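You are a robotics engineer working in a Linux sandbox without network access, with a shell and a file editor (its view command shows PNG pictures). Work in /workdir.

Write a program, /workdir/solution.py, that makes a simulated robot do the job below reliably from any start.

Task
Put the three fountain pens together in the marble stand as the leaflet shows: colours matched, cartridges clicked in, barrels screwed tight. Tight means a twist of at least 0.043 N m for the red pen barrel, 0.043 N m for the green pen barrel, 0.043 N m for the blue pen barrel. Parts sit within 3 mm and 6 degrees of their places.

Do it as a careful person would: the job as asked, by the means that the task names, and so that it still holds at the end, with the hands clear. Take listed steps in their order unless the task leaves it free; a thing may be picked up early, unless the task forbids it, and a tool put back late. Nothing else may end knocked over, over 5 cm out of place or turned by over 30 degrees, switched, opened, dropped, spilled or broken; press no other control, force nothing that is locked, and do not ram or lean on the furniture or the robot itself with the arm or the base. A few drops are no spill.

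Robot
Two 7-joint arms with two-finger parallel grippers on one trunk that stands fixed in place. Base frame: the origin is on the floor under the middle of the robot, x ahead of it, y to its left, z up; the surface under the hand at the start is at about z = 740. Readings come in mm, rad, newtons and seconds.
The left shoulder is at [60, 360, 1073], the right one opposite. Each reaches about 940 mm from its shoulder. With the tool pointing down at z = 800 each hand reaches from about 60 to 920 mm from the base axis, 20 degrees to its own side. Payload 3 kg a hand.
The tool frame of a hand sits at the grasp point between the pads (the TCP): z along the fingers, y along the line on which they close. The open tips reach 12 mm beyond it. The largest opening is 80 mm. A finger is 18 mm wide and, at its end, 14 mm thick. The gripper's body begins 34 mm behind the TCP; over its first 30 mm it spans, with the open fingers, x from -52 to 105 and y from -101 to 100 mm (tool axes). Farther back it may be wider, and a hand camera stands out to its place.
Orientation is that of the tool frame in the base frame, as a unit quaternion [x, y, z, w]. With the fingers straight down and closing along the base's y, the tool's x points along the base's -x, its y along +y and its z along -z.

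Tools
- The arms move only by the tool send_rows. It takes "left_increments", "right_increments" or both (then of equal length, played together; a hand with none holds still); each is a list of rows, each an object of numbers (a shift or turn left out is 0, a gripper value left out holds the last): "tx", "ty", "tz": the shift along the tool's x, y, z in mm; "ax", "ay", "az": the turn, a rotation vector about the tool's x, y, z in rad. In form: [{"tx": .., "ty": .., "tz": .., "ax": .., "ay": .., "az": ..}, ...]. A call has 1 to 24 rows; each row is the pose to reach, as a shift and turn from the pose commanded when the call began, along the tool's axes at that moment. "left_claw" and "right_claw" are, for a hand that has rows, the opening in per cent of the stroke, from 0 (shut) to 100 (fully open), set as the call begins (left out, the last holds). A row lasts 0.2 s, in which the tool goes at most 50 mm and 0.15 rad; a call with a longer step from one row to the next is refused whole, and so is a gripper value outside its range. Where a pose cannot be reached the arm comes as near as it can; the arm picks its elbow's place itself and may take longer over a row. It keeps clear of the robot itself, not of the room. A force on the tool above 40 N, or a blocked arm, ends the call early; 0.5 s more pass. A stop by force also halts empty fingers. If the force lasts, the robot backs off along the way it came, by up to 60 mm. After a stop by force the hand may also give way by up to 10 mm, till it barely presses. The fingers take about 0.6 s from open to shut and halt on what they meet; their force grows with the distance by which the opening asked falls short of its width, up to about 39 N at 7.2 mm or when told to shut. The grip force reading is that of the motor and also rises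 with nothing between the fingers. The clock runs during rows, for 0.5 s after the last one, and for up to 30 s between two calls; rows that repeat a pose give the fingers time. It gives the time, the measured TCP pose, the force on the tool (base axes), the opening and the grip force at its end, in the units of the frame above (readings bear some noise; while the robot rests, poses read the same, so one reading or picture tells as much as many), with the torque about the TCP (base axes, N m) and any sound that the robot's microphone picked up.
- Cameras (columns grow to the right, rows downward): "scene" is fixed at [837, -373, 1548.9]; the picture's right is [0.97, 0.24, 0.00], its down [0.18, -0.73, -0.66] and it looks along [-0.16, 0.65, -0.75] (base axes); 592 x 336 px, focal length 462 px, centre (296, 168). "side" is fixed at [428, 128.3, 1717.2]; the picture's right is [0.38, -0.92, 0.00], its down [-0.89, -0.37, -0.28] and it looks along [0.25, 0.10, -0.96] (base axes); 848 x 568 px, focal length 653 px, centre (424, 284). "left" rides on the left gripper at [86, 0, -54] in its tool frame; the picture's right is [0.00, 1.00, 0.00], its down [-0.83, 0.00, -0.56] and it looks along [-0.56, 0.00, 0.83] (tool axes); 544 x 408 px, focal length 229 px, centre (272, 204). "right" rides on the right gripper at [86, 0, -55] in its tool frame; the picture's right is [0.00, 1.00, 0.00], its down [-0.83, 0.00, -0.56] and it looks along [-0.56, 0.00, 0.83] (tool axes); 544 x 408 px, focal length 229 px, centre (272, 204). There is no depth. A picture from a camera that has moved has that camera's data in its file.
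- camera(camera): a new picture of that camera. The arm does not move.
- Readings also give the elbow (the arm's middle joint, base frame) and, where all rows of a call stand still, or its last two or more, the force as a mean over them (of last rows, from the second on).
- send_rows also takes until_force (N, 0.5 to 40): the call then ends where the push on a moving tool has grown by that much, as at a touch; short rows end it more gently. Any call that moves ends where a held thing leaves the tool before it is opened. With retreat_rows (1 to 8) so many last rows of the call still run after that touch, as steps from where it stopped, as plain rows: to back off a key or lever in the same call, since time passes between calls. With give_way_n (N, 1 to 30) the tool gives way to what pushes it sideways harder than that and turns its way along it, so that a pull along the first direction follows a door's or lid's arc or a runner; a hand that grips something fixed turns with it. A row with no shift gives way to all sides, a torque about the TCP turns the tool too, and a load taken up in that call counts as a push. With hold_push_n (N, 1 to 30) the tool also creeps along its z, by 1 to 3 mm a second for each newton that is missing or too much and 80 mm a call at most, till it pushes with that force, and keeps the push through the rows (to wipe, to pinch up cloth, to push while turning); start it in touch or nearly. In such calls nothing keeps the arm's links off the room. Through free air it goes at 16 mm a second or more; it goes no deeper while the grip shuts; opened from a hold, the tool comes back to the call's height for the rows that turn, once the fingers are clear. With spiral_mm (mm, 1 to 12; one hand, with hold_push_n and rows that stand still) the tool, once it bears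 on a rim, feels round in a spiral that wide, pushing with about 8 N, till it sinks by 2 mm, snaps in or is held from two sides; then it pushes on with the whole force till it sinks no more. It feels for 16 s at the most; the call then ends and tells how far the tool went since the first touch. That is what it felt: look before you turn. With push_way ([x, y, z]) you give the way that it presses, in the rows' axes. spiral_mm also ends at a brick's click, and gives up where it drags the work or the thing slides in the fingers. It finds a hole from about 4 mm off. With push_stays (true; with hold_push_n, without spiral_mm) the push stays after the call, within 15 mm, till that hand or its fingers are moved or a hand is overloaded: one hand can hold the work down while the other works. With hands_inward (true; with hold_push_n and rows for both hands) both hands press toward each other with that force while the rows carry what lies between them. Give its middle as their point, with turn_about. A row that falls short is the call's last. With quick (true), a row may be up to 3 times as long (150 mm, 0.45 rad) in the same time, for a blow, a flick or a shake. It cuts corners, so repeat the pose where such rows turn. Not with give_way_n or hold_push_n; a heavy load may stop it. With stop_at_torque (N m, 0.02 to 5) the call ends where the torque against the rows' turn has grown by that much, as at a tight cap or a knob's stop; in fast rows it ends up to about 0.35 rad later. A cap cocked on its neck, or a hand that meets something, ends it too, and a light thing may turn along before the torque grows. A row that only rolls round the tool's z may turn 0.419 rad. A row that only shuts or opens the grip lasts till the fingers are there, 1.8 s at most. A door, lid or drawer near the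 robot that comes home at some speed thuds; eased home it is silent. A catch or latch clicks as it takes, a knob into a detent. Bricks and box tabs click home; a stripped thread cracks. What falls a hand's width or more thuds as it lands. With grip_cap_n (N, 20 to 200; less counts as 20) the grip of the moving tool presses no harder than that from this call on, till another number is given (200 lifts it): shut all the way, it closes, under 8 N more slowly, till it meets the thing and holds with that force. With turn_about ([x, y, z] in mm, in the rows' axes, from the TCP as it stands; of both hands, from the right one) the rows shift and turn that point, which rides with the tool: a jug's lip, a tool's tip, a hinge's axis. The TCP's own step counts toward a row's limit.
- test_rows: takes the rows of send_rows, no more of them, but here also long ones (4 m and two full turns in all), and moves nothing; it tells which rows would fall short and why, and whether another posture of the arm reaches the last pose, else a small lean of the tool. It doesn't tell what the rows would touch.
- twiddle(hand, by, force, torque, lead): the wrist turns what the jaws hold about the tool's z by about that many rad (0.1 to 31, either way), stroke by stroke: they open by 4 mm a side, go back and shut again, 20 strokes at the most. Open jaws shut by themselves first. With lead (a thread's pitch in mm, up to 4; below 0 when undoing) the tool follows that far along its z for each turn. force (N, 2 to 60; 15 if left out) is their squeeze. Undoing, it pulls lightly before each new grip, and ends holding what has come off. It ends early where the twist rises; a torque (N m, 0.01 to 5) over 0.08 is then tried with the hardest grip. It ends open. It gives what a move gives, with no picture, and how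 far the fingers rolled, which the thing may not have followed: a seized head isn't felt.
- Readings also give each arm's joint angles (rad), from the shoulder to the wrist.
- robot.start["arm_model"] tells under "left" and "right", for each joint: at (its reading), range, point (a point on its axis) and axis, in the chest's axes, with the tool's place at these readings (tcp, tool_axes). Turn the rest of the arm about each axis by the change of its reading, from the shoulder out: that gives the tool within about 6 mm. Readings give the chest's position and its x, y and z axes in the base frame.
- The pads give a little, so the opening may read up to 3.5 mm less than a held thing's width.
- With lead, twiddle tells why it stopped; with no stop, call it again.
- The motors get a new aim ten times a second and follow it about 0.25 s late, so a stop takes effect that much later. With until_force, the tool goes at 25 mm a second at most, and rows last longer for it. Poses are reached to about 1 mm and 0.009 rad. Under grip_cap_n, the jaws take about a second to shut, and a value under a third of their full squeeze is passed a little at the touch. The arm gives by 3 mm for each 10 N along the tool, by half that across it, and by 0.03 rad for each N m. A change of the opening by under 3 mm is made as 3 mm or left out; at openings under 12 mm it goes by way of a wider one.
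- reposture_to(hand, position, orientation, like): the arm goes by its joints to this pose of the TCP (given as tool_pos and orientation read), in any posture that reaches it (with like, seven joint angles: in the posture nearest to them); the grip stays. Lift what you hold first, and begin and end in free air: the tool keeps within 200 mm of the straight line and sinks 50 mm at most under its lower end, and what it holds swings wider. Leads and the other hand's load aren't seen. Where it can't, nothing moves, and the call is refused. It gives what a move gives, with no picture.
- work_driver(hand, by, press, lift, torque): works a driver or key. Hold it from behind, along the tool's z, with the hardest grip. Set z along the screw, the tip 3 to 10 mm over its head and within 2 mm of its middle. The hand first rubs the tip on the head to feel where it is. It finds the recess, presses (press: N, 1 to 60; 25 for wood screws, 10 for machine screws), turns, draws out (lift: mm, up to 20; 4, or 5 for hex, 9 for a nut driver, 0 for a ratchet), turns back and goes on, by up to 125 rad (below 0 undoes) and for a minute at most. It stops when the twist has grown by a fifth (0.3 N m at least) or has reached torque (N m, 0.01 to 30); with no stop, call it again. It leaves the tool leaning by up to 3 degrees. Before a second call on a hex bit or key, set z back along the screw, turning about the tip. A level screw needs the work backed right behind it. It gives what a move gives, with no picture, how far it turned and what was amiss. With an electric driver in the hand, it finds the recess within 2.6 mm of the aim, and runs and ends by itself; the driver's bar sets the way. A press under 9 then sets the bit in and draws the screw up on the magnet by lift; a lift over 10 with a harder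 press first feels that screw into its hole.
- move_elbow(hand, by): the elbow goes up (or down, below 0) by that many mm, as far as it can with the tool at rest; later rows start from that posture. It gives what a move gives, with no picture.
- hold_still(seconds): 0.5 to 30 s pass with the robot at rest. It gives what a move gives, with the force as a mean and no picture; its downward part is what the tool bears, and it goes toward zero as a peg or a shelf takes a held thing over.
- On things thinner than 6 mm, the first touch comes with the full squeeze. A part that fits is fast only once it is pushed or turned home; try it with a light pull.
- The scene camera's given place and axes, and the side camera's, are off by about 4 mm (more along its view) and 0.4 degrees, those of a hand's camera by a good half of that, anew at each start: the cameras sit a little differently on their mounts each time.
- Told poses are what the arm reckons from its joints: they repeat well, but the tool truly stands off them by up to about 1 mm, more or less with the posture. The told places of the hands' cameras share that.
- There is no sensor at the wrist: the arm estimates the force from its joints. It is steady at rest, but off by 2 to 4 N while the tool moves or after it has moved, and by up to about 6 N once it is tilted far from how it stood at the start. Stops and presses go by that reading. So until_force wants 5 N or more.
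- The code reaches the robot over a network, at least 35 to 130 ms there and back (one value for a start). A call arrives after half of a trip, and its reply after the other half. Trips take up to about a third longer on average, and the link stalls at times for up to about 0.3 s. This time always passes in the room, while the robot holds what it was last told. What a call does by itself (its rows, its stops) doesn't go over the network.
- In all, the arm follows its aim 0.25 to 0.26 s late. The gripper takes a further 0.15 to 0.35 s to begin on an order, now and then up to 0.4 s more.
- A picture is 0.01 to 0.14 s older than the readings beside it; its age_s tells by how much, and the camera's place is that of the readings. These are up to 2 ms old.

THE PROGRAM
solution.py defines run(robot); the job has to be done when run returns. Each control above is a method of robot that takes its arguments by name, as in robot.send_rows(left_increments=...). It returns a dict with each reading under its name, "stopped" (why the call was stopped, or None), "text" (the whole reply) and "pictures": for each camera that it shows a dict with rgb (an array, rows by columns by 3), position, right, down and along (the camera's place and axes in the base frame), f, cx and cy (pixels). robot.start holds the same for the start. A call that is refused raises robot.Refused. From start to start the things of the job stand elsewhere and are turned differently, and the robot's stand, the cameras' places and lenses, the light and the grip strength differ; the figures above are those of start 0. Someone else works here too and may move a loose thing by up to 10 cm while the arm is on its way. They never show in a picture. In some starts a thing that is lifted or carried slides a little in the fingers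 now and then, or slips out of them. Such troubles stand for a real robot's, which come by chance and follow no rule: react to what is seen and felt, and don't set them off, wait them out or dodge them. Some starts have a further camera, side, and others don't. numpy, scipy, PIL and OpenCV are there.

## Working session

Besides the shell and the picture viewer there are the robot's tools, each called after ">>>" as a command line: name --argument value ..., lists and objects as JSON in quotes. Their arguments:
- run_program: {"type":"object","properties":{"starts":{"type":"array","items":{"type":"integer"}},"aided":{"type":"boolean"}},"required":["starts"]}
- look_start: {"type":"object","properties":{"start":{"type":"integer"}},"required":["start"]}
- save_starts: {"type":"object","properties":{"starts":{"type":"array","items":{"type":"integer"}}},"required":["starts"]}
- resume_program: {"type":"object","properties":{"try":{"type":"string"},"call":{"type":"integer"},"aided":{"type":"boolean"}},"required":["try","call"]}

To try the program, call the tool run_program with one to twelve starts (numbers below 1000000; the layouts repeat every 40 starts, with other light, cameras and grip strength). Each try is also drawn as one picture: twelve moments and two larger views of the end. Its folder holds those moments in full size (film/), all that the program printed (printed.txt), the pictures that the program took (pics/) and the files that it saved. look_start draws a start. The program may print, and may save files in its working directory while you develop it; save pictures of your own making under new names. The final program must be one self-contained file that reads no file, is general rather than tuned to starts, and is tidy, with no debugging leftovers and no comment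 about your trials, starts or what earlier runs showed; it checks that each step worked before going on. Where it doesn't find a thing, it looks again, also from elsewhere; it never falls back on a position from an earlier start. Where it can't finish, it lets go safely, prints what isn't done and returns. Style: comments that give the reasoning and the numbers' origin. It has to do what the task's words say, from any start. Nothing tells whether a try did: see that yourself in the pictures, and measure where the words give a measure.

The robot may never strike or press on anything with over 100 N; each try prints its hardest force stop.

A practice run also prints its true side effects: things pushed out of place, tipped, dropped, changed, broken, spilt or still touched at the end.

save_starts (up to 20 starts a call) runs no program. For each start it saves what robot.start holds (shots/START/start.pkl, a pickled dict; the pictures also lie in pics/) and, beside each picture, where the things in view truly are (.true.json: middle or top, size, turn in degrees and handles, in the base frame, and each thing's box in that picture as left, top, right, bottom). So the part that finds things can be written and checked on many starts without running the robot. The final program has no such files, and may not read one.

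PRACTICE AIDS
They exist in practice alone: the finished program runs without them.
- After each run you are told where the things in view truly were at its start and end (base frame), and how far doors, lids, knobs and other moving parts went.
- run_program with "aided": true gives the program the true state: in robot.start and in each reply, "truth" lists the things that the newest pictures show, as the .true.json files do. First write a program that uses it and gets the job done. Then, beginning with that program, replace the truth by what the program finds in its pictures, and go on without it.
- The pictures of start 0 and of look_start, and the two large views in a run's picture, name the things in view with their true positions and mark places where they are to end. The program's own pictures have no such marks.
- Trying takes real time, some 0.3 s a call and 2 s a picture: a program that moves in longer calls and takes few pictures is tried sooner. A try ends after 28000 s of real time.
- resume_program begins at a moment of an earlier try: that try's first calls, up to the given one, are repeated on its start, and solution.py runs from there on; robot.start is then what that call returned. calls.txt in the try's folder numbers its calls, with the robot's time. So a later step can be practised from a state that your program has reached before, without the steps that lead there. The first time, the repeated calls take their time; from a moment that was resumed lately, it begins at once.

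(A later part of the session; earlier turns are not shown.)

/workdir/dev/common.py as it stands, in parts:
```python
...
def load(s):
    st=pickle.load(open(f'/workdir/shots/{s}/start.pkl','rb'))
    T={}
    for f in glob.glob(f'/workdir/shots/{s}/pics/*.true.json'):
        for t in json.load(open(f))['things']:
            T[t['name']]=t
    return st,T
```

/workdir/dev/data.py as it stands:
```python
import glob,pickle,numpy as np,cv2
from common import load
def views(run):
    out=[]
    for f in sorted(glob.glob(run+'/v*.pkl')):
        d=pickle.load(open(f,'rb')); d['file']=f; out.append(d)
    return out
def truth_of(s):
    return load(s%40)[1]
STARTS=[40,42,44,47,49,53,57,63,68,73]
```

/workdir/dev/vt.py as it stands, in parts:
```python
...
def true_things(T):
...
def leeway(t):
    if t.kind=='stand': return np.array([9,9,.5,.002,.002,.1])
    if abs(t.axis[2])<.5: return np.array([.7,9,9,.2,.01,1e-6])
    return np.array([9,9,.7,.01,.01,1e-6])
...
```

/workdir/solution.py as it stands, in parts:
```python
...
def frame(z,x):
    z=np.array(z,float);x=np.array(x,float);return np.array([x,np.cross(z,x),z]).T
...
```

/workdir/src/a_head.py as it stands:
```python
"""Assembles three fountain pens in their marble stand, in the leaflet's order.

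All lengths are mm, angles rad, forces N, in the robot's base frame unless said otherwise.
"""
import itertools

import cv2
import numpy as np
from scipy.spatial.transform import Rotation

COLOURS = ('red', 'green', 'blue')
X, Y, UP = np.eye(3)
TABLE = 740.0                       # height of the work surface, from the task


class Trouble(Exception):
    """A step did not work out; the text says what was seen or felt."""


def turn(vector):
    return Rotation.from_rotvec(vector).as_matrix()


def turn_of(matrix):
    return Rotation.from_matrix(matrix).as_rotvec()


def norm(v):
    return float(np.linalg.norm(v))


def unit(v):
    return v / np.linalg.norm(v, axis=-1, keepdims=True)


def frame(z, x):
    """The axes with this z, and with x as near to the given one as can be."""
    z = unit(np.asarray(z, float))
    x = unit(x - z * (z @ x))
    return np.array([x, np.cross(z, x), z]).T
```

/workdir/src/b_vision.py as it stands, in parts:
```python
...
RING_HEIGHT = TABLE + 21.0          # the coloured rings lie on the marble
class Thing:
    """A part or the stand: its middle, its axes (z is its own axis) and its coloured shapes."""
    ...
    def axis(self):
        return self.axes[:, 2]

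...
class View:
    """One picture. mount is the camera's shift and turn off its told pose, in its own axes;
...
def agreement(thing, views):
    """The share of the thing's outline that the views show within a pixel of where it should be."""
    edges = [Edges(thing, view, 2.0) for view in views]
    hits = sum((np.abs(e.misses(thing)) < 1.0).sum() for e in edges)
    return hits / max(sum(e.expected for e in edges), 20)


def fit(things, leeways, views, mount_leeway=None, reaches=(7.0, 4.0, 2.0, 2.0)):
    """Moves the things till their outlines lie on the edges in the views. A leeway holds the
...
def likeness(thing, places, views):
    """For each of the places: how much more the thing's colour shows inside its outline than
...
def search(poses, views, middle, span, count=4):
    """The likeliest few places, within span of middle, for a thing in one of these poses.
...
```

View /workdir/dev/m.png

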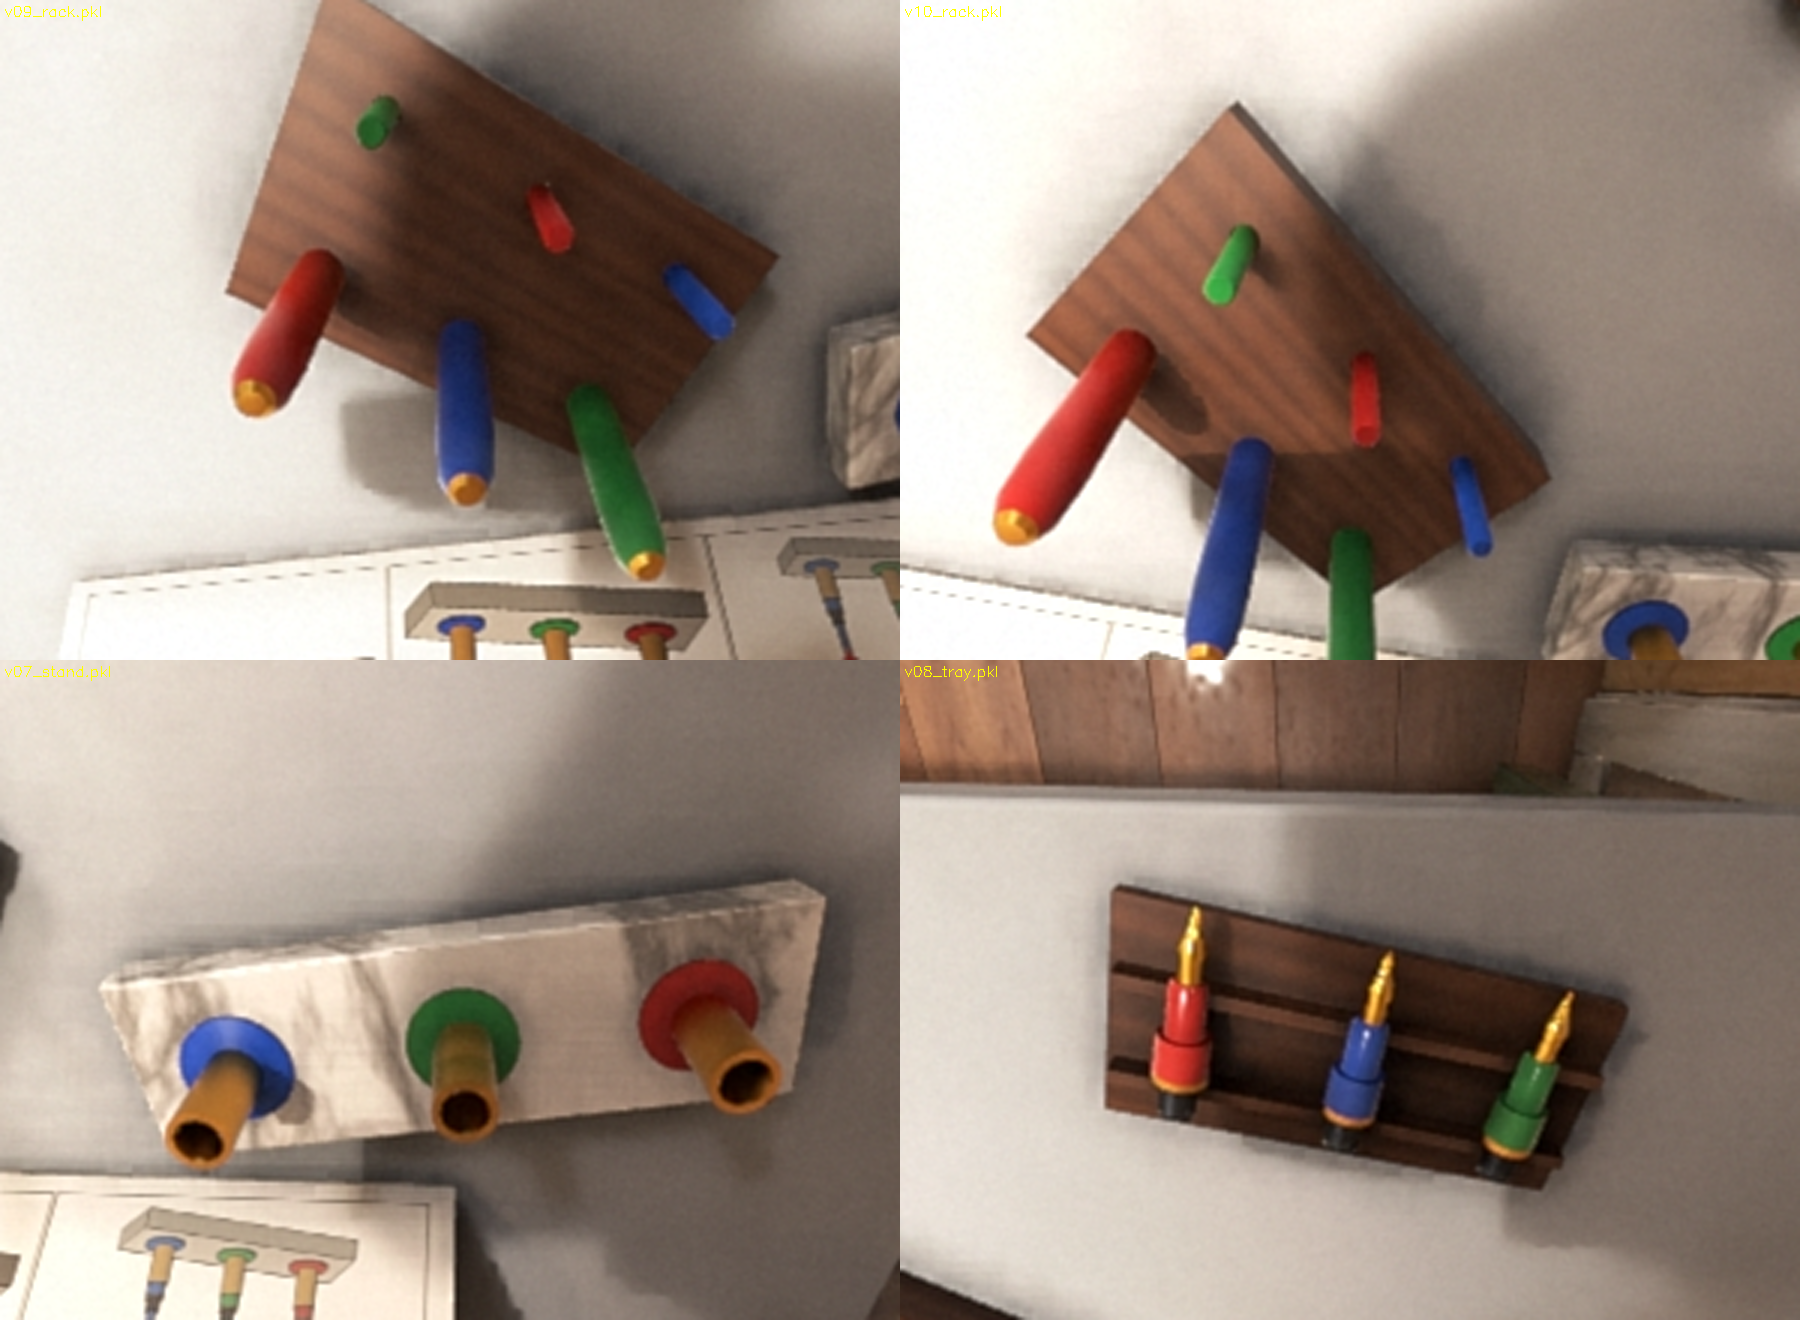

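```bash
cd /workdir/dev; cat > t.py <<'E'
from vt import *
def stand_poses(): return [Thing('stand',None,[0,0,RING_HEIGHT],turn(UP*a)) for a in np.radians(np.arange(0,360,4))]
for s in range(40):
    st,T=load(s); tr=true_things(T)[0] if len([n for n in T if 'nib' in n or 'barrel' in n or 'cartr' in n])==9 else None
    S=T['marble pen stand']; t0=time.time(); out=[]
    for cam,p in st['pictures'].items():
        v=View(p,np.zeros(6))
        c=search(stand_poses(),[v],[750,0],650)
        o=[]
        for k in c[:3]:
            f=fit([k],[np.array([9,9,.5,.002,.002,.1])],[v],reaches=(3,2))[0]
            o.append('%d:%.2f/%.2f'%(norm(f.place[:2]-S['centre'][:2]),likeness(f,f.place[None],[v])[0],agreement(f,[v])))
        out.append(cam[:2]+' '+' '.join(o))
    print(s,' | '.join(out),'%.1fs'%(time.time()-t0))
E
python3 t.py
```

```text
0 sc 2:0.73/0.75 21:0.24/0.19 23:0.25/0.26 | ri 5:0.58/0.76 24:0.22/0.32 17:0.19/0.19 | le 12:0.30/0.54 52:0.14/0.21 60:0.11/0.17 | si 4:0.67/0.77 20:0.22/0.15 4:0.67/0.77 3.2s
1 sc 10:0.71/0.78 32:0.23/0.25 157:0.16/0.19 | ri 130:0.33/0.37 132:0.30/0.37 130:0.31/0.36 | le 4:0.65/0.77 4:0.20/0.37 16:0.17/0.13 | si 6:0.73/0.79 21:0.22/0.12 17:0.13/0.12 3.6s
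2 sc 3:0.29/0.79 131:0.12/0.21 | ri  | le 4:0.52/0.77 4:0.52/0.77 23:0.17/0.20 | si 3:0.59/0.76 4:0.58/0.79 4.8s
3 sc 15:0.60/0.83 180:0.26/0.29 183:0.15/0.27 | ri 3:0.74/0.80 151:0.39/0.25 144:0.37/0.27 | le 5:0.58/0.74 131:0.33/0.34 130:0.34/0.28 | si 1:0.66/0.76 21:0.24/0.15 24:0.19/0.20 4.0s
4 sc 12:0.61/0.78 29:0.21/0.24 | ri 3:0.51/0.86 8:0.13/0.26 15:0.21/0.21 | le 10:0.58/0.77 9:0.56/0.75 18:0.16/0.18 | si 5:0.66/0.77 20:0.18/0.19 15:0.12/0.14 3.4s
5 sc 13:0.45/0.75 108:0.24/0.35 | ri 5:0.45/0.70 12:0.14/0.12 1:0.30/0.24 | le 2:0.73/0.78 591:0.40/0.70 3:0.72/0.75 | si 1:0.68/0.79 21:0.27/0.14 22:0.20/0.19 4.8s
6 sc 6:0.53/0.77 6:0.53/0.78 182:0.25/0.23 | ri 0:0.74/0.80 21:0.29/0.18 200:0.18/0.25 | le 10:0.57/0.73 10:0.53/0.68 9:0.13/0.19 | si 12:0.71/0.80 212:0.24/0.26 26:0.24/0.23 3.5s
7 sc 4:0.76/0.78 4:0.76/0.78 21:0.24/0.25 | ri 7:0.64/0.83 7:0.62/0.84 287:0.15/0.22 | le 2:0.70/0.82 122:0.28/0.36 127:0.12/0.38 | si 5:0.74/0.77 18:0.18/0.14 3.9s
8 sc 12:0.60/0.73 12:0.61/0.73 | ri 1:0.71/0.81 24:0.17/0.15 2:0.50/0.64 | le 2:0.51/0.77 4:0.16/0.36 | si 1:0.74/0.78 23:0.24/0.17 21:0.22/0.14 3.6s
9 sc 19:0.30/0.82 | ri 6:0.19/0.61 5:0.12/0.52 | le 4:0.73/0.80 6:0.11/0.39 323:0.21/0.26 | si 6:0.72/0.77 28:0.26/0.14 6:0.72/0.77 3.0s
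10 sc 9:0.73/0.77 16:0.25/0.20 31:0.24/0.25 | ri 4:0.37/0.68 7:0.25/0.36 4:0.19/0.26 | le  | si 7:0.50/0.82 17:0.14/0.25 4.8s
11 sc 8:0.54/0.80 136:0.24/0.45 8:0.53/0.79 | ri  | le 2:0.72/0.78 570:0.40/0.73 21:0.21/0.16 | si 8:0.64/0.79 124:0.26/0.42 8:0.63/0.81 5.3s
12 sc 0:0.60/0.78 0:0.60/0.78 22:0.22/0.21 | ri 2:0.57/0.80 2:0.57/0.80 19:0.23/0.23 | le 4:0.58/0.76 3:0.50/0.75 | si 4:0.70/0.77 18:0.24/0.10 27:0.23/0.17 3.0s
13 sc 1:0.45/0.72 1:0.44/0.73 | ri 3:0.53/0.77 138:0.28/0.35 138:0.30/0.36 | le 3:0.64/0.75 20:0.17/0.22 3:0.64/0.75 | si 138:0.24/0.42 138:0.25/0.44 3.0s
14 sc 7:0.66/0.80 149:0.24/0.15 15:0.22/0.14 | ri 7:0.58/0.83 131:0.23/0.41 135:0.22/0.28 | le 1:0.41/0.81 1:0.40/0.81 13:0.18/0.20 | si 3:0.57/0.77 151:0.20/0.17 144:0.20/0.27 3.2s
15 sc 10:0.56/0.75 10:0.55/0.76 22:0.26/0.26 | ri 8:0.68/0.82 9:0.68/0.78 253:0.19/0.27 | le 5:0.67/0.80 3:0.18/0.38 18:0.14/0.17 | si 1:0.71/0.80 1:0.71/0.80 21:0.14/0.11 4.8s
16 sc 1:0.73/0.80 1:0.73/0.80 22:0.19/0.16 | ri 3:0.71/0.81 21:0.18/0.23 14:0.17/0.12 | le 2:0.71/0.80 1:0.71/0.81 19:0.20/0.16 | si 2:0.59/0.78 23:0.19/0.26 11:0.11/0.14 4.0s
17 sc  | ri 4:0.68/0.79 3:0.68/0.79 20:0.14/0.19 | le 5:0.70/0.78 682:0.30/0.50 4:0.67/0.78 | si 2:0.66/0.74 2:0.66/0.74 22:0.15/0.20 3.1s
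18 sc 6:0.66/0.76 6:0.65/0.76 14:0.22/0.20 | ri 1:0.39/0.70 11:0.07/0.38 | le  | si 2:0.70/0.78 23:0.14/0.20 22:0.19/0.15 3.1s
19 sc 1:0.69/0.80 123:0.33/0.37 123:0.32/0.37 | ri 6:0.73/0.82 6:0.73/0.83 21:0.19/0.17 | le 6:0.72/0.76 16:0.21/0.14 1:0.22/0.35 | si 5:0.74/0.79 15:0.23/0.13 5:0.74/0.79 3.7s
20 sc 3:0.66/0.77 19:0.18/0.14 3:0.67/0.77 | ri 11:0.23/0.38 5:0.26/0.52 104:-0.01/0.18 | le 4:0.62/0.75 3:0.62/0.76 122:0.16/0.29 | si 7:0.52/0.83 7:0.51/0.83 49:0.25/0.44 4.1s
21 sc 4:0.57/0.75 4:0.56/0.74 | ri 3:0.74/0.81 3:0.74/0.81 4:0.33/0.46 | le 3:0.69/0.76 20:0.22/0.18 15:0.25/0.13 | si 2:0.62/0.71 2:0.62/0.71 17:0.23/0.21 3.6s
22 sc 4:0.71/0.81 25:0.18/0.19 | ri 6:0.64/0.78 5:0.64/0.78 15:0.18/0.10 | le 2:0.54/0.74 81:0.13/0.33 70:0.24/0.38 | si 3:0.64/0.70 22:0.20/0.08 20:0.24/0.24 3.4s
23 sc 7:0.46/0.82 6:0.45/0.82 17:0.11/0.20 | ri 6:0.48/0.75 6:0.48/0.77 | le 7:0.69/0.82 7:0.69/0.80 6:0.16/0.21 | si 3:0.75/0.71 21:0.22/0.09 15:0.10/0.08 2.8s
24 sc 6:0.73/0.79 22:0.26/0.19 25:0.14/0.18 | ri 4:0.45/0.86 22:0.14/0.11 19:0.18/0.11 | le 0:0.74/0.79 22:0.11/0.15 18:0.13/0.10 | si 5:0.72/0.79 5:0.72/0.79 21:0.25/0.13 4.8s
25 sc 11:0.70/0.79 15:0.15/0.22 31:0.23/0.22 | ri 0:0.64/0.80 1:0.66/0.78 20:0.16/0.21 | le  | si 4:0.72/0.80 17:0.16/0.21 4:0.71/0.80 4.2s
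26 sc 6:0.34/0.67 87:0.28/0.45 101:0.21/0.26 | ri 4:0.70/0.82 4:0.70/0.82 14:0.18/0.14 | le 4:0.66/0.82 4:0.64/0.83 4:0.66/0.81 | si 2:0.50/0.78 3:0.49/0.76 2:0.50/0.78 3.7s
27 sc 8:0.64/0.76 15:0.20/0.24 8:0.64/0.75 | ri 5:0.67/0.79 160:0.18/0.19 3:0.54/0.64 | le 4:0.65/0.78 4:0.65/0.78 15:0.21/0.15 | si 3:0.70/0.78 3:0.70/0.78 11:0.23/0.31 1.7s
28 sc 11:0.64/0.78 11:0.64/0.78 12:0.21/0.17 | ri 5:0.49/0.57 128:0.32/0.36 130:0.30/0.34 | le 7:0.55/0.67 6:0.55/0.66 | si 6:0.75/0.76 17:0.21/0.13 23:0.19/0.14 2.5s
29 sc 5:0.64/0.72 5:0.65/0.73 16:0.23/0.15 | ri 3:0.75/0.82 3:0.75/0.82 20:0.18/0.15 | le 2:0.67/0.76 19:0.23/0.15 1:0.66/0.77 | si  3.7s
30 sc 10:0.37/0.71 | ri 0:0.73/0.81 0:0.73/0.81 16:0.24/0.15 | le 6:0.64/0.80 80:0.29/0.44 5:0.46/0.52 | si 5:0.57/0.73 1:0.20/0.35 22:0.22/0.19 4.0s
31 sc 3:0.73/0.77 4:0.73/0.77 21:0.28/0.23 | ri  | le 5:0.56/0.76 5:0.56/0.77 21:0.17/0.24 | si 6:0.76/0.81 15:0.26/0.17 29:0.14/0.17 2.8s
32 sc 10:0.74/0.76 242:0.25/0.20 12:0.15/0.14 | ri 6:0.30/0.58 228:0.26/0.23 22:0.23/0.26 | le 6:0.70/0.75 5:0.70/0.73 233:0.12/0.21 | si 4:0.73/0.80 26:0.21/0.18 4:0.73/0.80 3.2s
33 sc 7:0.71/0.77 23:0.20/0.20 24:0.20/0.17 | ri 1:0.71/0.77 20:0.12/0.15 1:0.58/0.60 | le  | si 3:0.65/0.77 8:0.19/0.34 15:0.22/0.15 3.3s
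34 sc  | ri 0:0.65/0.78 0:0.64/0.78 22:0.19/0.19 | le 2:0.70/0.81 707:0.28/0.77 2:0.69/0.81 | si 2:0.75/0.80 23:0.25/0.17 256:0.08/0.17 3.3s
35 sc 10:0.50/0.71 10:0.49/0.72 | ri 3:0.37/0.69 18:0.22/0.20 2:0.37/0.69 | le 3:0.65/0.79 3:0.65/0.79 288:0.11/0.18 | si 8:0.72/0.81 13:0.06/0.11 2:0.21/0.36 2.8s
36 sc 7:0.24/0.83 172:0.17/0.43 | ri 2:0.58/0.74 149:0.24/0.28 145:0.26/0.15 | le 107:0.09/0.39 105:0.15/0.36 | si 4:0.76/0.80 4:0.76/0.81 20:0.20/0.13 4.5s
37 sc 2:0.43/0.80 2:0.42/0.80 | ri 5:0.69/0.83 4:0.69/0.83 5:0.69/0.83 | le 3:0.72/0.79 18:0.19/0.13 3:0.72/0.79 | si 6:0.39/0.61 30:0.23/0.22 10:0.20/0.21 2.6s
38 sc 2:0.50/0.76 | ri 3:0.57/0.83 3:0.56/0.85 13:0.15/0.20 | le 6:0.68/0.79 5:0.45/0.70 | si 5:0.66/0.78 24:0.17/0.18 16:0.15/0.20 3.0s
39 sc 1:0.38/0.85 2:0.36/0.83 | ri 6:0.73/0.81 16:0.17/0.20 6:0.73/0.79 | le 6:0.48/0.66 0:0.21/0.34 88:0.18/0.33 | si 2:0.73/0.80 22:0.22/0.16 24:0.25/0.09 3.8s
```

```bash
cd /workdir/dev; sed -n '/^def run/,$p' ../runs/014_start44/solution.py; cat > t.py <<'E'
from vt import *
def poses(kind,c):
    if kind=='section': return [Thing(kind,c,[0,0,761.3],frame(turn(UP*a)[:,0],UP)) for a in np.radians(np.arange(0,360,10))]
    return [Thing(kind,c,[0,0,{'cartridge':775,'barrel':805}[kind]],np.eye(3),16.*(kind=='cartridge'))]
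for s in STARTS:
    mount=np.zeros(6); V=[View(d['pic'],mount) for d in views(f'../runs/014_start{s}')]
    T=true_things(truth_of(s)); t0=time.time()
    W=V[2:6]
    S=fit(T[:1],[leeway(T[0])],W,np.array([2.5]*3+[.005]*3))[0]
    print(s,'mount',mount[:3].round(1),np.degrees(mount[3:]).round(2),'ref',pickle.load(open('cal.pkl','rb'))[s][0][:3].round(1),(S.place-T[0].place).round(1))
    out=[]
    for t in T[1:]:
        c=search(poses(t.kind,t.colour),V[:6],S.place,560)
        o=[]
        for k in c[:3]:
            f=fit([k],[leeway(k)],V[:6],reaches=(4,2,2))[0]
            o.append('%d%s:%.2f/%.2f'%(norm(f.place-t.place),'' if f.axis@t.axis>.9 else 'x',likeness(f,f.place[None],V[:6])[0],agreement(f,V[:6])))
        print('    ',t,' '.join(o))
    print('%.1fs'%(time.time()-t0))
E
python3 t.py
```

```text
def run(robot):
    b=Bot(robot)
    T=truth(robot.start)
    S=np.array(T['marble pen stand']['centre'])
    h='left' if S[1]>-100 else 'right'
    sh=np.array([60,360 if h=='left' else -360.])
    if h=='left': travel(b,'right',[480,-330,1080],DOWN)
    K=Kin(robot.start,h)
    def at(xy,z,yaw=0,name=None,back=0):
        d=np.array(xy[:2])-sh; r=np.linalg.norm(d); u=d/r
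        r=min(r-back,770)
        travel(b,h,np.r_[sh+u*r,z],Rz(np.arctan2(u[1],u[0])*0.5+np.radians(yaw))@DOWN,seg=1.3); b.look(h,name)
    grip(b,h,30)
    def mean(k):
        return np.mean([T[n]['centre'] for n in T if k in n],0)
    at(S+[0,100,0],1040,0,'over',130); at(S+[0,-100,0],1040,0,'over',130)
    at(S,990,-80,'cal',60); at(S+[0,40,0],940,-30,'cal',30); at(S+[0,-40,0],960,30,'cal',80); at(S,980,80,'cal',40)
    at(S,890,0,'stand')
    at(mean('nib'),880,0,'tray')
    at(mean('barrel'),920,0,'rack')
    at(mean('cartr'),900,20,'rack')
40 mount [ 1.7 -1.1  2.9] [ 0.    0.03 -0.13] ref [ 0.8 -1.7  1.9] [1.6 1.2 0.1]
     red section 263x:0.80/0.13 260:0.75/0.15 234x:0.94/0.13
     red cartridge 2:0.97/0.95 322:0.80/0.26 324:0.81/0.26
     red barrel 2:0.71/0.79 294:0.61/0.14 74:0.47/0.16
     green section 1:0.93/0.51 5x:0.98/0.24 344x:0.75/0.17
     green cartridge 2:1.00/0.82 331:0.69/0.26 317:0.75/0.28
     green barrel 2:0.71/0.74 223:0.66/0.16 245:0.75/0.19
     blue section 0:0.94/0.67 6x:1.00/0.32 208x:0.69/0.25
     blue cartridge 2:1.00/0.89 283:0.81/0.26 322:0.80/0.23
     blue barrel 2:0.72/0.76 2:0.72/0.75 2:0.72/0.75
1.8s
42 mount [ 3.2 -0.9  2.1] [ 0.03  0.   -0.01] ref [ 3.4 -0.2  2.2] [-1.5 -1.3  0.1]
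     red section 221x:0.72/0.15 217x:0.94/0.18 284x:0.87/0.21
     red cartridge 1:1.00/0.87 1:1.00/0.85 275:0.72/0.28
     red barrel 2:0.80/0.54 1:0.82/0.51 2:0.79/0.61
     green section 5x:0.97/0.31 2:0.90/0.62 188x:0.68/0.30
     green cartridge 1:0.78/0.59 113:0.52/0.47 289:0.52/0.23
     green barrel 2:0.83/0.69 2:0.83/0.72 2:0.83/0.70
     blue section 1:0.89/0.64 5x:0.96/0.30 212x:0.86/0.24
     blue cartridge 2:1.00/0.89 293:0.74/0.33 308:0.76/0.27
     blue barrel 2:0.82/0.66 2:0.82/0.69 2:0.81/0.68
1.5s
44 mount [-1.3  0.7 -1. ] [-0.09  0.07 -0.1 ] ref [-2.9  0.8 -1.6] [ 2.  1. -0.]
     red section 203x:0.73/0.15 199x:0.95/0.19 9x:0.90/0.34
     red cartridge 2:1.00/0.98 179:0.67/0.28 2:1.00/0.99
     red barrel 2:0.73/0.72 2:0.72/0.72 2:0.73/0.70
     green section 9x:0.85/0.29 2:0.95/0.60 205x:0.67/0.26
     green cartridge 2:0.96/0.67 111:0.68/0.35 259:0.71/0.31
     green barrel 3:0.83/0.86 3:0.83/0.83 3:0.83/0.83
     blue section 222x:0.66/0.13 217:0.87/0.12 8x:0.97/0.24
     blue cartridge 2:1.00/0.97 2:1.00/0.97 66:0.65/0.31
     blue barrel 3:0.80/0.90 3:0.81/0.91 3:0.80/0.91
1.6s
47 mount [-0.9  1.8  5. ] [-0.16 -0.12 -0.1 ] ref [-2.1  2.2  5.6] [ 1.  -1.1  0.1]
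     red section 217x:0.78/0.18 212x:0.77/0.24 208x:0.79/0.20
     red cartridge 1:0.93/0.81 168:0.71/0.35 184:0.65/0.24
     red barrel 0:0.71/0.82 75:0.54/0.15 0:0.71/0.82
     green section 1:0.84/0.58 8x:0.86/0.41 221x:0.72/0.23
     green cartridge 239:0.73/0.31 1:0.63/0.68 251:0.57/0.24
     green barrel 1:0.71/0.80 1:0.71/0.78 8:0.54/0.17
     blue section 8x:0.83/0.36 1:0.93/0.64 154x:0.92/0.23
     blue cartridge 0:1.00/0.94 197:0.45/0.25 188:0.52/0.21
     blue barrel 1:0.71/0.79 0:0.71/0.79 284:0.57/0.09
1.5s
49 mount [-1.6 -0.   4.9] [-0.03 -0.19 -0.01] ref [-2.3  0.3  4.5] [-1.2  0.9  0.2]
     red section 291x:0.65/0.35 285x:0.66/0.31 283x:0.82/0.29
     red cartridge 435:0.74/0.18 424:0.68/0.15 0:0.65/0.90
     red barrel 390:0.46/0.04 403:0.64/0.08 374:0.56/0.19
     green section 6x:0.82/0.35 0:0.78/0.64 195x:0.84/0.21
     green cartridge 372:0.50/0.21 427:0.55/0.16 436:0.58/0.13
     green barrel 0:0.71/0.88 311:0.62/0.15 317:0.67/0.18
     blue section 6x:0.83/0.29 0:0.73/0.66 149x:0.71/0.27
     blue cartridge 0:0.86/0.91 225:0.83/0.29 236:0.70/0.24
     blue barrel 313:0.67/0.13 300:0.63/0.18 318:0.67/0.21
1.3s
53 mount [0.1 0.2 0.8] [ 0.11  0.12 -0.15] ref [-0.   0.4  1.2] [-1.5 -0.8  0. ]
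     red section 2:0.85/0.68 4x:0.98/0.27 391x:0.90/0.14
     red cartridge 2:1.00/0.90 1:1.00/0.92 2:1.00/0.90
     red barrel 1:0.81/0.50 1:0.81/0.51 1:0.81/0.49
     green section 2:0.84/0.58 4x:0.86/0.32 270x:0.73/0.23
     green cartridge 2:0.73/0.58 114:0.68/0.34 262:0.61/0.33
     green barrel 1:0.83/0.67 1:0.83/0.66 1:0.83/0.66
     blue section 2:0.87/0.65 5x:0.96/0.40 395x:0.49/0.13
     blue cartridge 1:1.00/0.92 246:0.84/0.28 253:0.72/0.26
     blue barrel 1:0.82/0.53 1:0.83/0.54 1:0.82/0.53
1.7s
57 mount [ 0.3 -1.8  4.5] [ 0.23  0.1  -0.29] ref [ 0.2 -2.   5. ] [-0.8 -0.4  0.2]
     red section 351x:0.57/0.20 348:0.87/0.16 410x:0.86/0.26
     red cartridge 0:1.00/0.97 159:0.78/0.33 137:0.61/0.22
     red barrel 1:0.83/0.76 1:0.83/0.74 1:0.83/0.76
     green section 5x:0.93/0.33 0:0.77/0.56 289x:0.78/0.25
     green cartridge 0:0.90/0.76 109:0.75/0.37 1:0.89/0.76
     green barrel 0:0.83/0.66 0:0.83/0.71 0:0.83/0.70
     blue section 342x:0.73/0.16 340:1.00/0.12 5x:1.00/0.31
     blue cartridge 0:1.00/0.97 254:0.90/0.26 70:0.62/0.40
     blue barrel 0:0.83/0.84 1:0.83/0.84 0:0.83/0.85
2.3s
63 mount [-1.6  1.6  2.4] [-0.04 -0.13 -0.22] ref [-3.1  1.8  3. ] [-0.7  0.3  0. ]
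     red section 3:0.86/0.54 6x:0.96/0.24 354x:0.69/0.28
     red cartridge 1:0.89/0.84 260:0.62/0.23 276:0.73/0.21
     red barrel 1:0.69/0.83 1:0.69/0.83 1:0.69/0.80
     green section 5x:0.92/0.37 3:0.94/0.36 381x:0.85/0.22
     green cartridge 0:1.00/0.90 112:0.62/0.49 219:0.73/0.32
     green barrel 0:0.74/0.78 0:0.75/0.78 0:0.74/0.77
     blue section 2:0.91/0.46 5x:0.95/0.29 272x:0.67/0.34
     blue cartridge 1:1.00/0.72 1:1.00/0.74 214:0.57/0.21
     blue barrel 0:0.76/0.85 0:0.77/0.85 0:0.76/0.85
2.1s
68 mount [ 0.6 -0.4  3. ] [ 0.12  0.14 -0.06] ref [0.8 0.5 3.3] [ 0.8 -0.3  0.1]
     red section 1:0.92/0.67 8x:0.99/0.28 141x:0.82/0.23
     red cartridge 1:0.97/0.93 172:0.73/0.25 188:0.71/0.29
     red barrel 398:0.43/0.06 222:0.44/0.11 225:0.36/0.11
     green section 1:0.93/0.66 8x:0.99/0.32 201x:0.70/0.22
     green cartridge 115:0.59/0.43 291:0.63/0.30 288:0.53/0.21
     green barrel 1:0.80/0.72 1:0.81/0.70 0:0.80/0.68
     blue section 8x:1.00/0.30 2:0.99/0.64 228x:0.68/0.36
     blue cartridge 1:1.00/0.94 345:0.76/0.26 379:0.74/0.18
     blue barrel 336:0.75/0.11 1:0.60/0.54 0:0.63/0.47
2.1s
73 mount [ 0.7 -0.1  1.5] [0.07 0.06 0.  ] ref [-0.4 -0.4  1.2] [-1.4  1.   0.1]
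     red section 1:0.86/0.64 6x:0.87/0.34 339x:0.69/0.22
     red cartridge 1:0.98/1.00 228:0.47/0.36 216:0.58/0.28
     red barrel 1:0.71/0.86 1:0.71/0.86 221:0.31/0.10
     green section 3:0.83/0.44 4x:0.85/0.20 846:0.86/0.20
     green cartridge 1:0.98/0.97 109:0.78/0.55 289:0.56/0.15
     green barrel 1:0.71/0.79 254:0.61/0.19 266:0.69/0.17
     blue section 2:0.85/0.49 4x:0.91/0.23 255x:0.90/0.12
     blue cartridge 1:1.00/1.00 307:0.76/0.18 192:0.74/0.24
     blue barrel 1:0.72/0.72 226:0.82/0.14 233:0.67/0.14
2.1s
```

```bash
cd /workdir; sed -n '/^def run/,$p' runs/013_start1/solution.py; cut -c1-260 runs/013_start1/printed.txt | grep -v '^        q' | sed -n '1,75p'
```

```text
def run(robot):
    b=Bot(robot)
    T=truth(robot.start)
    travel(b,'right',[520,-330,1080],DOWN)
    for name,top,depth,lean,yaw in (('blue ink cartridge',805,6,15,20),('red ink cartridge',805,6,25,20),('green pen barrel',849,19,12,0),('blue pen barrel',849,19,25,0)):
        c=np.array(T[name]['centre']); 
        R=Rz(np.radians(yaw))@DOWN@Ry(-np.radians(lean))
        print('z axis',R[:,2].round(2),'x',R[:,0].round(2))
        pad=np.array([c[0],c[1],top-depth]); p=pad-R[:,2]*3.4
        travel(b,'left',p+[0,0,130],R); grip(b,'left',30)
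        b.go('left',p+[0,0,20]); b.go('left',p,step=10); fine(b,'left',p); tr(b,name,'at')
        grip(b,'left',0); tr(b,name,'shut')
        b.go('left',p+[0,0,90],step=20); tr(b,name,'up')
        b.go('left',p+[30,0,110],step=40); b.go('left',p+[0,0,90],step=40); tr(b,name,'up')
        b.go('left',p+[0,0,1],until_force=8); tr(b,name,'back')
        grip(b,'left',30); b.go('left',p+[0,0,130])
    S=T['marble pen stand']; c=np.array(S['centre']); p=np.array([c[0],c[1],793])
    travel(b,'left',p+[0,0,150],DOWN); b.go('left',p); grip(b,'left',0); tr(b,'marble pen stand','shut')
    for k in range(4):
        b.go('left',p+[0,30*(k+1),0],step=8); tr(b,'marble pen stand','drag')
    b.go('left',p+[0,120,8],step=4); b.took(robot.hold_still(seconds=1)); tr(b,'marble pen stand','lift')
    b.go('left',p+[0,120,0],step=4)
    grip(b,'left',30); b.go('left',p+[0,120,200])
z axis [ 0.24  0.09 -0.97] x [-0.91 -0.33 -0.26]
10.1 at blue ink cartridge [668.0, 51.0, 775.0] -160.0 0 P [667.5, 51.0, 802.8] F [0.3, -0.2, 0.0] w 29.8 0.1 []
11.5 shut blue ink cartridge [668.0, 51.0, 775.0] -160.0 0 P [667.2, 50.9, 802.3] F [0.6, 0.9, 0.5] w 6.1 41.6 []
13.2 up blue ink cartridge [668.0, 50.0, 865.0] -160.0 0 P [667.4, 50.5, 892.1] F [-0.1, 0.6, 0.7] w 6.1 41.0 []
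14.8 up blue ink cartridge [668.0, 51.0, 865.0] -160.0 0 P [667.1, 51.0, 892.4] F [1.9, 0.7, -0.1] w 6.1 40.6 []
19.1 back blue ink cartridge [668.0, 51.0, 775.0] -160.0 0 P [667.3, 50.7, 802.9] F [0.7, 0.1, 0.6] w 6.1 41.1 []
z axis [ 0.4   0.14 -0.91] x [-0.85 -0.31 -0.42]
25.8 at red ink cartridge [685.0, 4.0, 775.0] -160.0 0 P [683.7, 3.6, 802.1] F [-0.7, -0.5, 0.9] w 30.0 0.0 []
27.1 shut red ink cartridge [685.0, 4.0, 775.0] -160.0 0 P [683.6, 3.5, 802.2] F [-0.7, -0.4, 0.9] w 6.1 40.8 []
28.9 up red ink cartridge [685.0, 4.0, 865.0] -160.0 0 P [683.3, 3.4, 892.3] F [0.8, 1.0, 0.5] w 6.1 41.3 []
30.5 up red ink cartridge [685.0, 4.0, 865.0] -160.0 0 P [683.7, 3.9, 892.4] F [0.4, -0.1, 0.3] w 6.1 41.4 []
34.7 back red ink cartridge [685.0, 3.0, 775.0] -160.0 0 P [683.2, 3.2, 802.6] F [0.5, 0.7, 0.1] w 6.1 41.0 []
z axis [ 0.21  0.   -0.98] x [-0.98  0.   -0.21]
44.3 at green pen barrel [715.0, 68.0, 805.0] -160.0 0 P [714.7, 68.1, 833.7] F [-0.7, -0.2, -0.8] w 30.0 0.0 []
45.6 shut green pen barrel [715.0, 68.0, 805.0] -160.0 1 P [714.7, 68.1, 833.7] F [-0.6, -0.3, -0.6] w 14.1 40.6 []
47.2 up green pen barrel [714.0, 67.0, 895.0] -160.0 1 P [713.9, 67.5, 923.5] F [0.2, 0.5, -0.8] w 14.1 41.2 []
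48.9 up green pen barrel [714.0, 68.0, 895.0] -160.0 0 P [713.5, 68.2, 923.2] F [-1.0, 1.0, -0.4] w 14.1 41.0 []
53.1 back green pen barrel [714.0, 68.0, 806.0] -160.0 0 P [714.0, 68.3, 834.6] F [-0.9, 0.3, -0.6] w 14.1 40.3 []
z axis [ 0.42  0.   -0.91] x [-0.91  0.   -0.42]
62.1 at blue pen barrel [732.0, 21.0, 805.0] -160.0 0 P [730.4, 21.5, 833.2] F [0.4, 0.2, -0.1] w 30.0 0.1 []
63.4 shut blue pen barrel [732.0, 21.0, 805.0] -160.0 1 P [730.8, 20.8, 833.0] F [0.3, 0.5, 1.1] w 14.1 40.8 []
65.1 up blue pen barrel [731.0, 21.0, 895.0] -160.0 1 P [730.1, 21.5, 922.9] F [0.5, 0.6, -1.6] w 14.1 40.9 []
66.7 up blue pen barrel [731.0, 21.0, 896.0] -160.0 1 P [730.2, 21.3, 923.6] F [-0.2, -0.1, 1.1] w 14.1 41.0 []
70.9 back blue pen barrel [732.0, 20.0, 807.0] -160.0 1 P [730.8, 20.6, 834.8] F [-0.2, -0.1, 0.4] w 14.1 41.1 []
77.8 shut marble pen stand [737.0, 250.0, 771.0] 85.0 0 P [736.9, 251.1, 793.0] F [-1.2, 2.1, 2.2] w 16.8 41.1 []
79.3 drag marble pen stand [737.0, 279.0, 771.0] 84.0 0 P [736.8, 279.5, 792.9] F [1.7, -2.8, -1.1] w 16.8 40.7 []
80.7 drag marble pen stand [737.0, 309.0, 771.0] 84.0 0 P [736.6, 309.9, 792.5] F [1.7, -3.2, 0.0] w 16.8 41.3 []
82.2 drag marble pen stand [737.0, 339.0, 771.0] 84.0 0 P [737.3, 340.3, 792.6] F [1.6, -3.1, -1.3] w 16.8 41.2 []
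83.7 drag marble pen stand [737.0, 370.0, 771.0] 84.0 0 P [736.4, 370.9, 792.4] F [-0.9, -2.6, -0.5] w 16.8 41.1 []
86.6 lift marble pen stand [737.0, 370.0, 780.0] 84.0 0 P [736.7, 371.0, 801.1] F [0.1, 0.2, -8.9] w 16.8 41.1 []
```

```bash
cd /workdir; for r in 009 010 011 012; do echo == $r; sed -n '/^def run/,$p' runs/${r}_start1/solution.py; done; grep -v '^        q' runs/012_start1/printed.txt | cut -c1-250 | head -30; echo; grep -h -i "snap\|stopp\|touch" runs/00[6-9]_start1/printed.txt | cut -c1-420 | head -12
```

```text
== 009
def run(robot):
    b=Bot(robot)
    b.look('left')
    S=np.array([743.0,318.5,891.])
    b.go('left',S+[0,0,-3],DOWN); tr(b)
    for k in range(6):
        for j in range(4):
            p,R=b.cmd['left']
            r=b.took(robot.send_rows(left_increments=[dict(az=0.4*(i+1)/2) for i in range(2)],hold_push_n=20),'left',True)
            b.say('left','turn'); tr(b)
        p,R=b.pose('left'); 
        b.go('left',[S[0],S[1],p[2]+3],claw=24/0.8,hold=3)
        travel(b,'left',[S[0],S[1],891],DOWN,seg=3)
        grip(b,'left',0); tr(b)
    b.look('left')
== 010
def run(robot):
    b=Bot(robot)
    b.look('left')
    S=np.array([743.0,318.5,891.])
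    K=Kin(robot.start,'left')
    for k in range(8):
        for j in range(4):
            r=b.took(robot.send_rows(left_increments=[dict(az=0.4*(i+1)/2) for i in range(2)],hold_push_n=20),'left',True)
            tr(b,'turn')
        p,R=b.pose('left'); 
        b.go('left',[S[0],S[1],p[2]+12],claw=24/0.8,hold=3)
        travel(b,'left',[S[0],S[1],890],DOWN,seg=3)
        grip(b,'left',0); tr(b,'grip')
    b.look('left')
== 011
def run(robot):
    b=Bot(robot)
    b.look('left')
    S=np.array([743.0,318.5,891.])
    K=Kin(robot.start,'left')
    for t in (1,1,3,3):
        b.took(robot.hold_still(seconds=t)); tr(b,'still%d'%t)
    print(b.last['text'])
    def regrip():
        p,R=b.pose('left'); 
        b.go('left',[S[0],S[1],p[2]+12],claw=24/0.8,hold=3)
        travel(b,'left',[S[0],S[1],890],DOWN,seg=3)
        grip(b,'left',0); tr(b,'grip')
    for tq in (0.02,0.03,0.04,0.05,0.07,0.1):
        r=b.took(robot.send_rows(left_increments=[{}]*5,hold_push_n=20,push_stays=True),'left',True); tr(b,'push')
        b.took(robot.hold_still(seconds=2)); tr(b,'still')
        r=b.took(robot.send_rows(left_increments=[dict(az=0.06*(i+1)) for i in range(10)],hold_push_n=20,push_stays=True,stop_at_torque=tq),'left',True)
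        tr(b,'turn %.2f'%tq)
        b.took(robot.hold_still(seconds=2)); tr(b,'still')
        if tq in (0.03,0.05): regrip()
    regrip()
    b.go('left',claw=30,hold=3)
    for tq in (0.02,0.03,0.04,0.06):
        r=b.took(robot.send_rows(left_increments=[dict(az=0.06*(i+1)) for i in range(6)],stop_at_torque=tq),'left',True)
        tr(b,'free %.2f'%tq)
        b.took(robot.hold_still(seconds=2)); tr(b,'still')
== 012
def run(robot):
    b=Bot(robot)
    b.look('left')
    S=np.array([743.0,318.5,890.])
    for push in (12,20,25,30):
        grip(b,'left',0)
        r=b.took(robot.send_rows(left_increments=[{}]*5+[dict(az=0.2*(i+1)) for i in range(5)],hold_push_n=push),'left',True); tr(b,'push%d'%push)
        p,R=b.pose('left'); 
        b.go('left',[S[0],S[1],p[2]+12],claw=24/0.8,hold=3)
        travel(b,'left',S,DOWN,seg=3); tr(b,'free')
    grip(b,'left',0)
    b.go('left',S+[0,0,110])
    H=np.array([620,50,1090.])
    travel(b,'left',H,DOWN)
    b.look('left')
    RH=frame([0,1,0],[0,0,-1])
    c=np.array(truth(b.last)['blue nib section']['centre']) if 0 else H+[0,0,-93]
    travel(b,'right',c+[0,-70,8],RH)
    grip(b,'right',30)
    b.look('right')
    b.go('right',c+[0,-3.4,8]); 
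    grip(b,'right',0); tr(b,'both')
    for k in range(8):
        b.took(robot.send_rows(left_increments=[dict(az=-0.1)])); tr(b,'undo')
    for k in range(45):
        b.took(robot.send_rows(left_increments=[dict(az=0.05)])); tr(b,'do')
273.5 push12 B -42.0 1 S 14.0 rel 56.0 F [-1.5, -0.4, 11.2] M [0.07, 0.09, 0.12] RF [1.5, 0.5, 1.0] RM [-0.15, 0.14, -0.07] []
276.9 free B -42.0 0 S 14.0 rel 56.0 F [-0.1, 0.0, -0.3] M [-0.05, -0.04, 0.15] RF [1.1, -1.3, 2.1] RM [0.03, 0.09, -0.03] []
280.7 push20 B -99.0 1 S -43.0 rel 56.0 F [-0.5, -0.2, 19.1] M [0.14, 0.0, 0.22] RF [1.1, -0.6, 1.5] RM [-0.02, 0.09, 0.01] []
284.1 free B -99.0 0 S -43.0 rel 56.0 F [0.7, 0.5, -0.4] M [-0.01, 0.03, 0.02] RF [1.0, -0.3, 1.2] RM [-0.04, 0.08, -0.01] []
287.9 push25 B -155.0 3 S -99.0 rel 56.0 F [-1.8, -0.8, 24.4] M [-0.14, -0.05, 0.19] RF [1.0, -0.2, 1.3] RM [-0.08, 0.08, -0.03] []
291.3 free B -152.0 0 S -96.0 rel 56.0 F [0.4, 0.6, 0.2] M [-0.1, 0.02, 0.12] RF [1.0, -0.3, 1.5] RM [-0.1, 0.07, -0.03] []
294.9 push30 B 151.0 2 S -152.0 rel 57.0 F [-3.0, -1.8, 29.8] M [-0.1, 0.19, 0.13] RF [0.8, 0.2, 1.3] RM [-0.15, 0.11, 0.0] []
298.3 free B 151.0 0 S -152.0 rel 57.0 F [0.4, 0.3, 0.2] M [0.06, 0.02, 0.04] RF [0.8, -0.2, 1.2] RM [-0.09, 0.07, -0.01] []
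312.0 both B 151.0 1 S -152.0 rel 57.0 F [0.6, -0.2, 0.0] M [0.0, 0.0, 0.24] RF [-1.6, 0.0, 2.3] RM [-0.2, 0.31, 0.09] []
313.5 undo B 157.0 1 S -152.0 rel 51.0 F [1.6, 1.6, -0.1] M [0.0, -0.13, 0.16] RF [-2.8, -1.0, 2.6] RM [-0.21, 0.3, 0.14] []
314.3 undo B 163.0 1 S -152.0 rel 45.0 F [0.7, 0.8, -0.6] M [-0.06, -0.03, 0.1] RF [-1.4, 0.0, 2.7] RM [-0.25, 0.35, 0.18] []
315.1 undo B 168.0 1 S -152.0 rel 40.0 F [0.9, -0.6, 0.2] M [0.14, 0.08, 0.02] RF [-1.2, 0.5, 2.8] RM [-0.27, 0.34, 0.17] []
315.9 undo B 174.0 1 S -152.0 rel 34.0 F [1.5, 0.3, -0.7] M [0.09, 0.12, 0.1] RF [-1.4, 0.4, 2.8] RM [-0.27, 0.31, 0.18] []
316.7 undo B -180.0 1 S -152.0 rel 28.0 F [0.7, 0.4, -0.5] M [0.02, 0.01, 0.06] RF [-1.5, 1.2, 3.1] RM [-0.31, 0.33, 0.13] []
317.4 undo B -175.0 1 S -152.0 rel 23.0 F [1.0, -0.3, -1.4] M [0.14, 0.02, 0.1] RF [-1.5, 1.5, 3.2] RM [-0.31, 0.29, 0.14] []
318.2 undo B -169.0 1 S -152.0 rel 17.0 F [1.0, 0.0, -0.4] M [0.11, 0.09, 0.15] RF [-1.3, 1.4, 3.2] RM [-0.32, 0.29, 0.15] []
319.0 undo B -163.0 1 S -152.0 rel 11.0 F [0.3, -0.6, 0.3] M [0.13, -0.08, 0.13] RF [-1.6, 1.2, 3.1] RM [-0.32, 0.28, 0.14] []
319.8 do B -166.0 1 S -152.0 rel 14.0 F [0.4, 0.0, 1.1] M [0.13, 0.12, 0.18] RF [-1.5, 1.4, 3.2] RM [-0.36, 0.28, 0.11] []
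320.6 do B -169.0 1 S -152.0 rel 17.0 F [0.4, -1.0, 0.2] M [0.15, 0.05, 0.16] RF [-1.3, 1.6, 3.1] RM [-0.32, 0.28, 0.15] []
321.3 do B -171.0 1 S -152.0 rel 19.0 F [0.5, -1.9, -0.3] M [0.25, 0.03, 0.11] RF [-1.4, 1.5, 3.0] RM [-0.3, 0.28, 0.14] []
322.1 do B -174.0 1 S -152.0 rel 22.0 F [0.7, -0.9, -1.0] M [0.1, 0.11, 0.12] RF [-1.6, 1.4, 3.1] RM [-0.29, 0.28, 0.13] []
322.9 do B -177.0 1 S -152.0 rel 25.0 F [0.1, -0.2, -1.1] M [0.01, -0.01, 0.09] RF [-1.3, 1.3, 3.0] RM [-0.28, 0.27, 0.16] []
323.7 do B -180.0 1 S -152.0 rel 28.0 F [0.5, 0.5, -1.1] M [0.0, 0.0, 0.05] RF [-1.3, 1.2, 2.9] RM [-0.26, 0.27, 0.16] []
324.5 do B 177.0 1 S -152.0 rel 31.0 F [0.5, 0.4, -0.9] M [0.01, 0.03, 0.07] RF [-1.3, 1.3, 3.2] RM [-0.29, 0.27, 0.14] []
325.3 do B 174.0 1 S -152.0 rel 34.0 F [-0.1, 0.0, -0.2] M [-0.05, -0.01, 0.15] RF [-1.4, 1.3, 3.0] RM [-0.27, 0.28, 0.11] []
326.1 do B 171.0 1 S -152.0 rel 37.0 F [-0.8, -0.2, 0.0] M [-0.04, -0.1, 0.2] RF [-1.3, 1.4, 3.0] RM [-0.27, 0.28, 0.12] []
326.8 do B 169.0 1 S -152.0 rel 39.0 F [-0.4, 0.2, 0.7] M [-0.03, -0.07, 0.19] RF [-1.3, 1.2, 3.2] RM [-0.29, 0.28, 0.12] []
327.6 do B 166.0 1 S -152.0 rel 42.0 F [0.6, 0.9, -0.5] M [-0.02, 0.03, 0.19] RF [-1.4, 0.9, 3.1] RM [-0.27, 0.28, 0.11] []
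328.4 do B 163.0 1 S -152.0 rel 45.0 F [0.9, 1.3, -1.1] M [-0.09, 0.05, 0.17] RF [-1.5, 1.1, 3.2] RM [-0.26, 0.28, 0.11] []
329.2 do B 160.0 1 S -152.0 rel 48.0 F [1.9, -0.4, 0.0] M [0.15, 0.06, 0.2] RF [-1.2, 1.1, 3.3] RM [-0.28, 0.27, 0.1] []

dict_keys(['stopped', 'text', 'time', 'left_tool_pos', 'left_orientation', 'left_force', 'left_moment', 'left_grip_width', 'left_grip_force', 'left_joint angles', 'left_elbow', 'right_tool_pos', 'right_orientation', 'right_force', 'right_moment', 'right_grip_width', 'right_grip_force', 'right_joint angles', 'right_elbow', 'chest position', 'chest axes', 'taken', 'truth', 'pictures', 'arm_model'])
  82.7 go left at [669.7  50.5 813.9] err [ 1.54 -0.58 11.9 ] ang [-0.17 -0.88 -0.2 ] F [0.2, 0.9, 1.4] M [0.01, -0.04, 0.14] w 19.7 0.1 ["stopped in row 1 (left hand): the force on the tool changed by as much as was asked; the commanded pose now lies on the row's line, as far along as the tool got"]
 106.5 go left at [745.9 318.8 870.3] err [ 3.1 -0.5 13.3] ang [-0.11 -0.69  0.  ] F [-0.3, 0.1, 20.3] M [0.09, -0.12, 0.1] w 6.3 40.8 ['heard: snap']
 161.1 twiddle left at [741.  319.7 889.1] err [0. 0. 0.] ang [0. 0. 0.] F [0.6, 0.3, 0.6] M [0.09, -0.07, 0.09] w 14.3 19.9 ['the left forearm leant on something, up to 16 N', 'stops so far: 1', 'stopped: the arm was blocked (forearm on something outside); the commanded pose is now the measured one', 'fingers rolled: 1.99', 'strokes: 2']
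 174.4 twiddle left at [740.1 318.2 889.3] err [0. 0. 0.] ang [0. 0. 0.] F [0.3, -0.4, 0.5] M [0.11, 0.08, 0.17] w 14.3 20.4 ['the left forearm leant on something, up to 11 N', 'stops so far: 2', 'stopped: the arm was blocked (forearm on something outside); the commanded pose is now the measured one', 'fingers rolled: 1.501', 'strokes: 2']
 188.6 twiddle left at [739.2 317.4 889.5] err [0. 0. 0.] ang [0. 0. 0.] F [1.1, 0.2, 0.0] M [0.19, -0.02, 0.09] w 14.3 20.2 ['the left forearm leant on something, up to 14 N', 'stops so far: 3', 'stopped: the arm was blocked (forearm on something outside); the commanded pose is now the measured one', 'fingers rolled: 1.484', 'strokes: 2']
```

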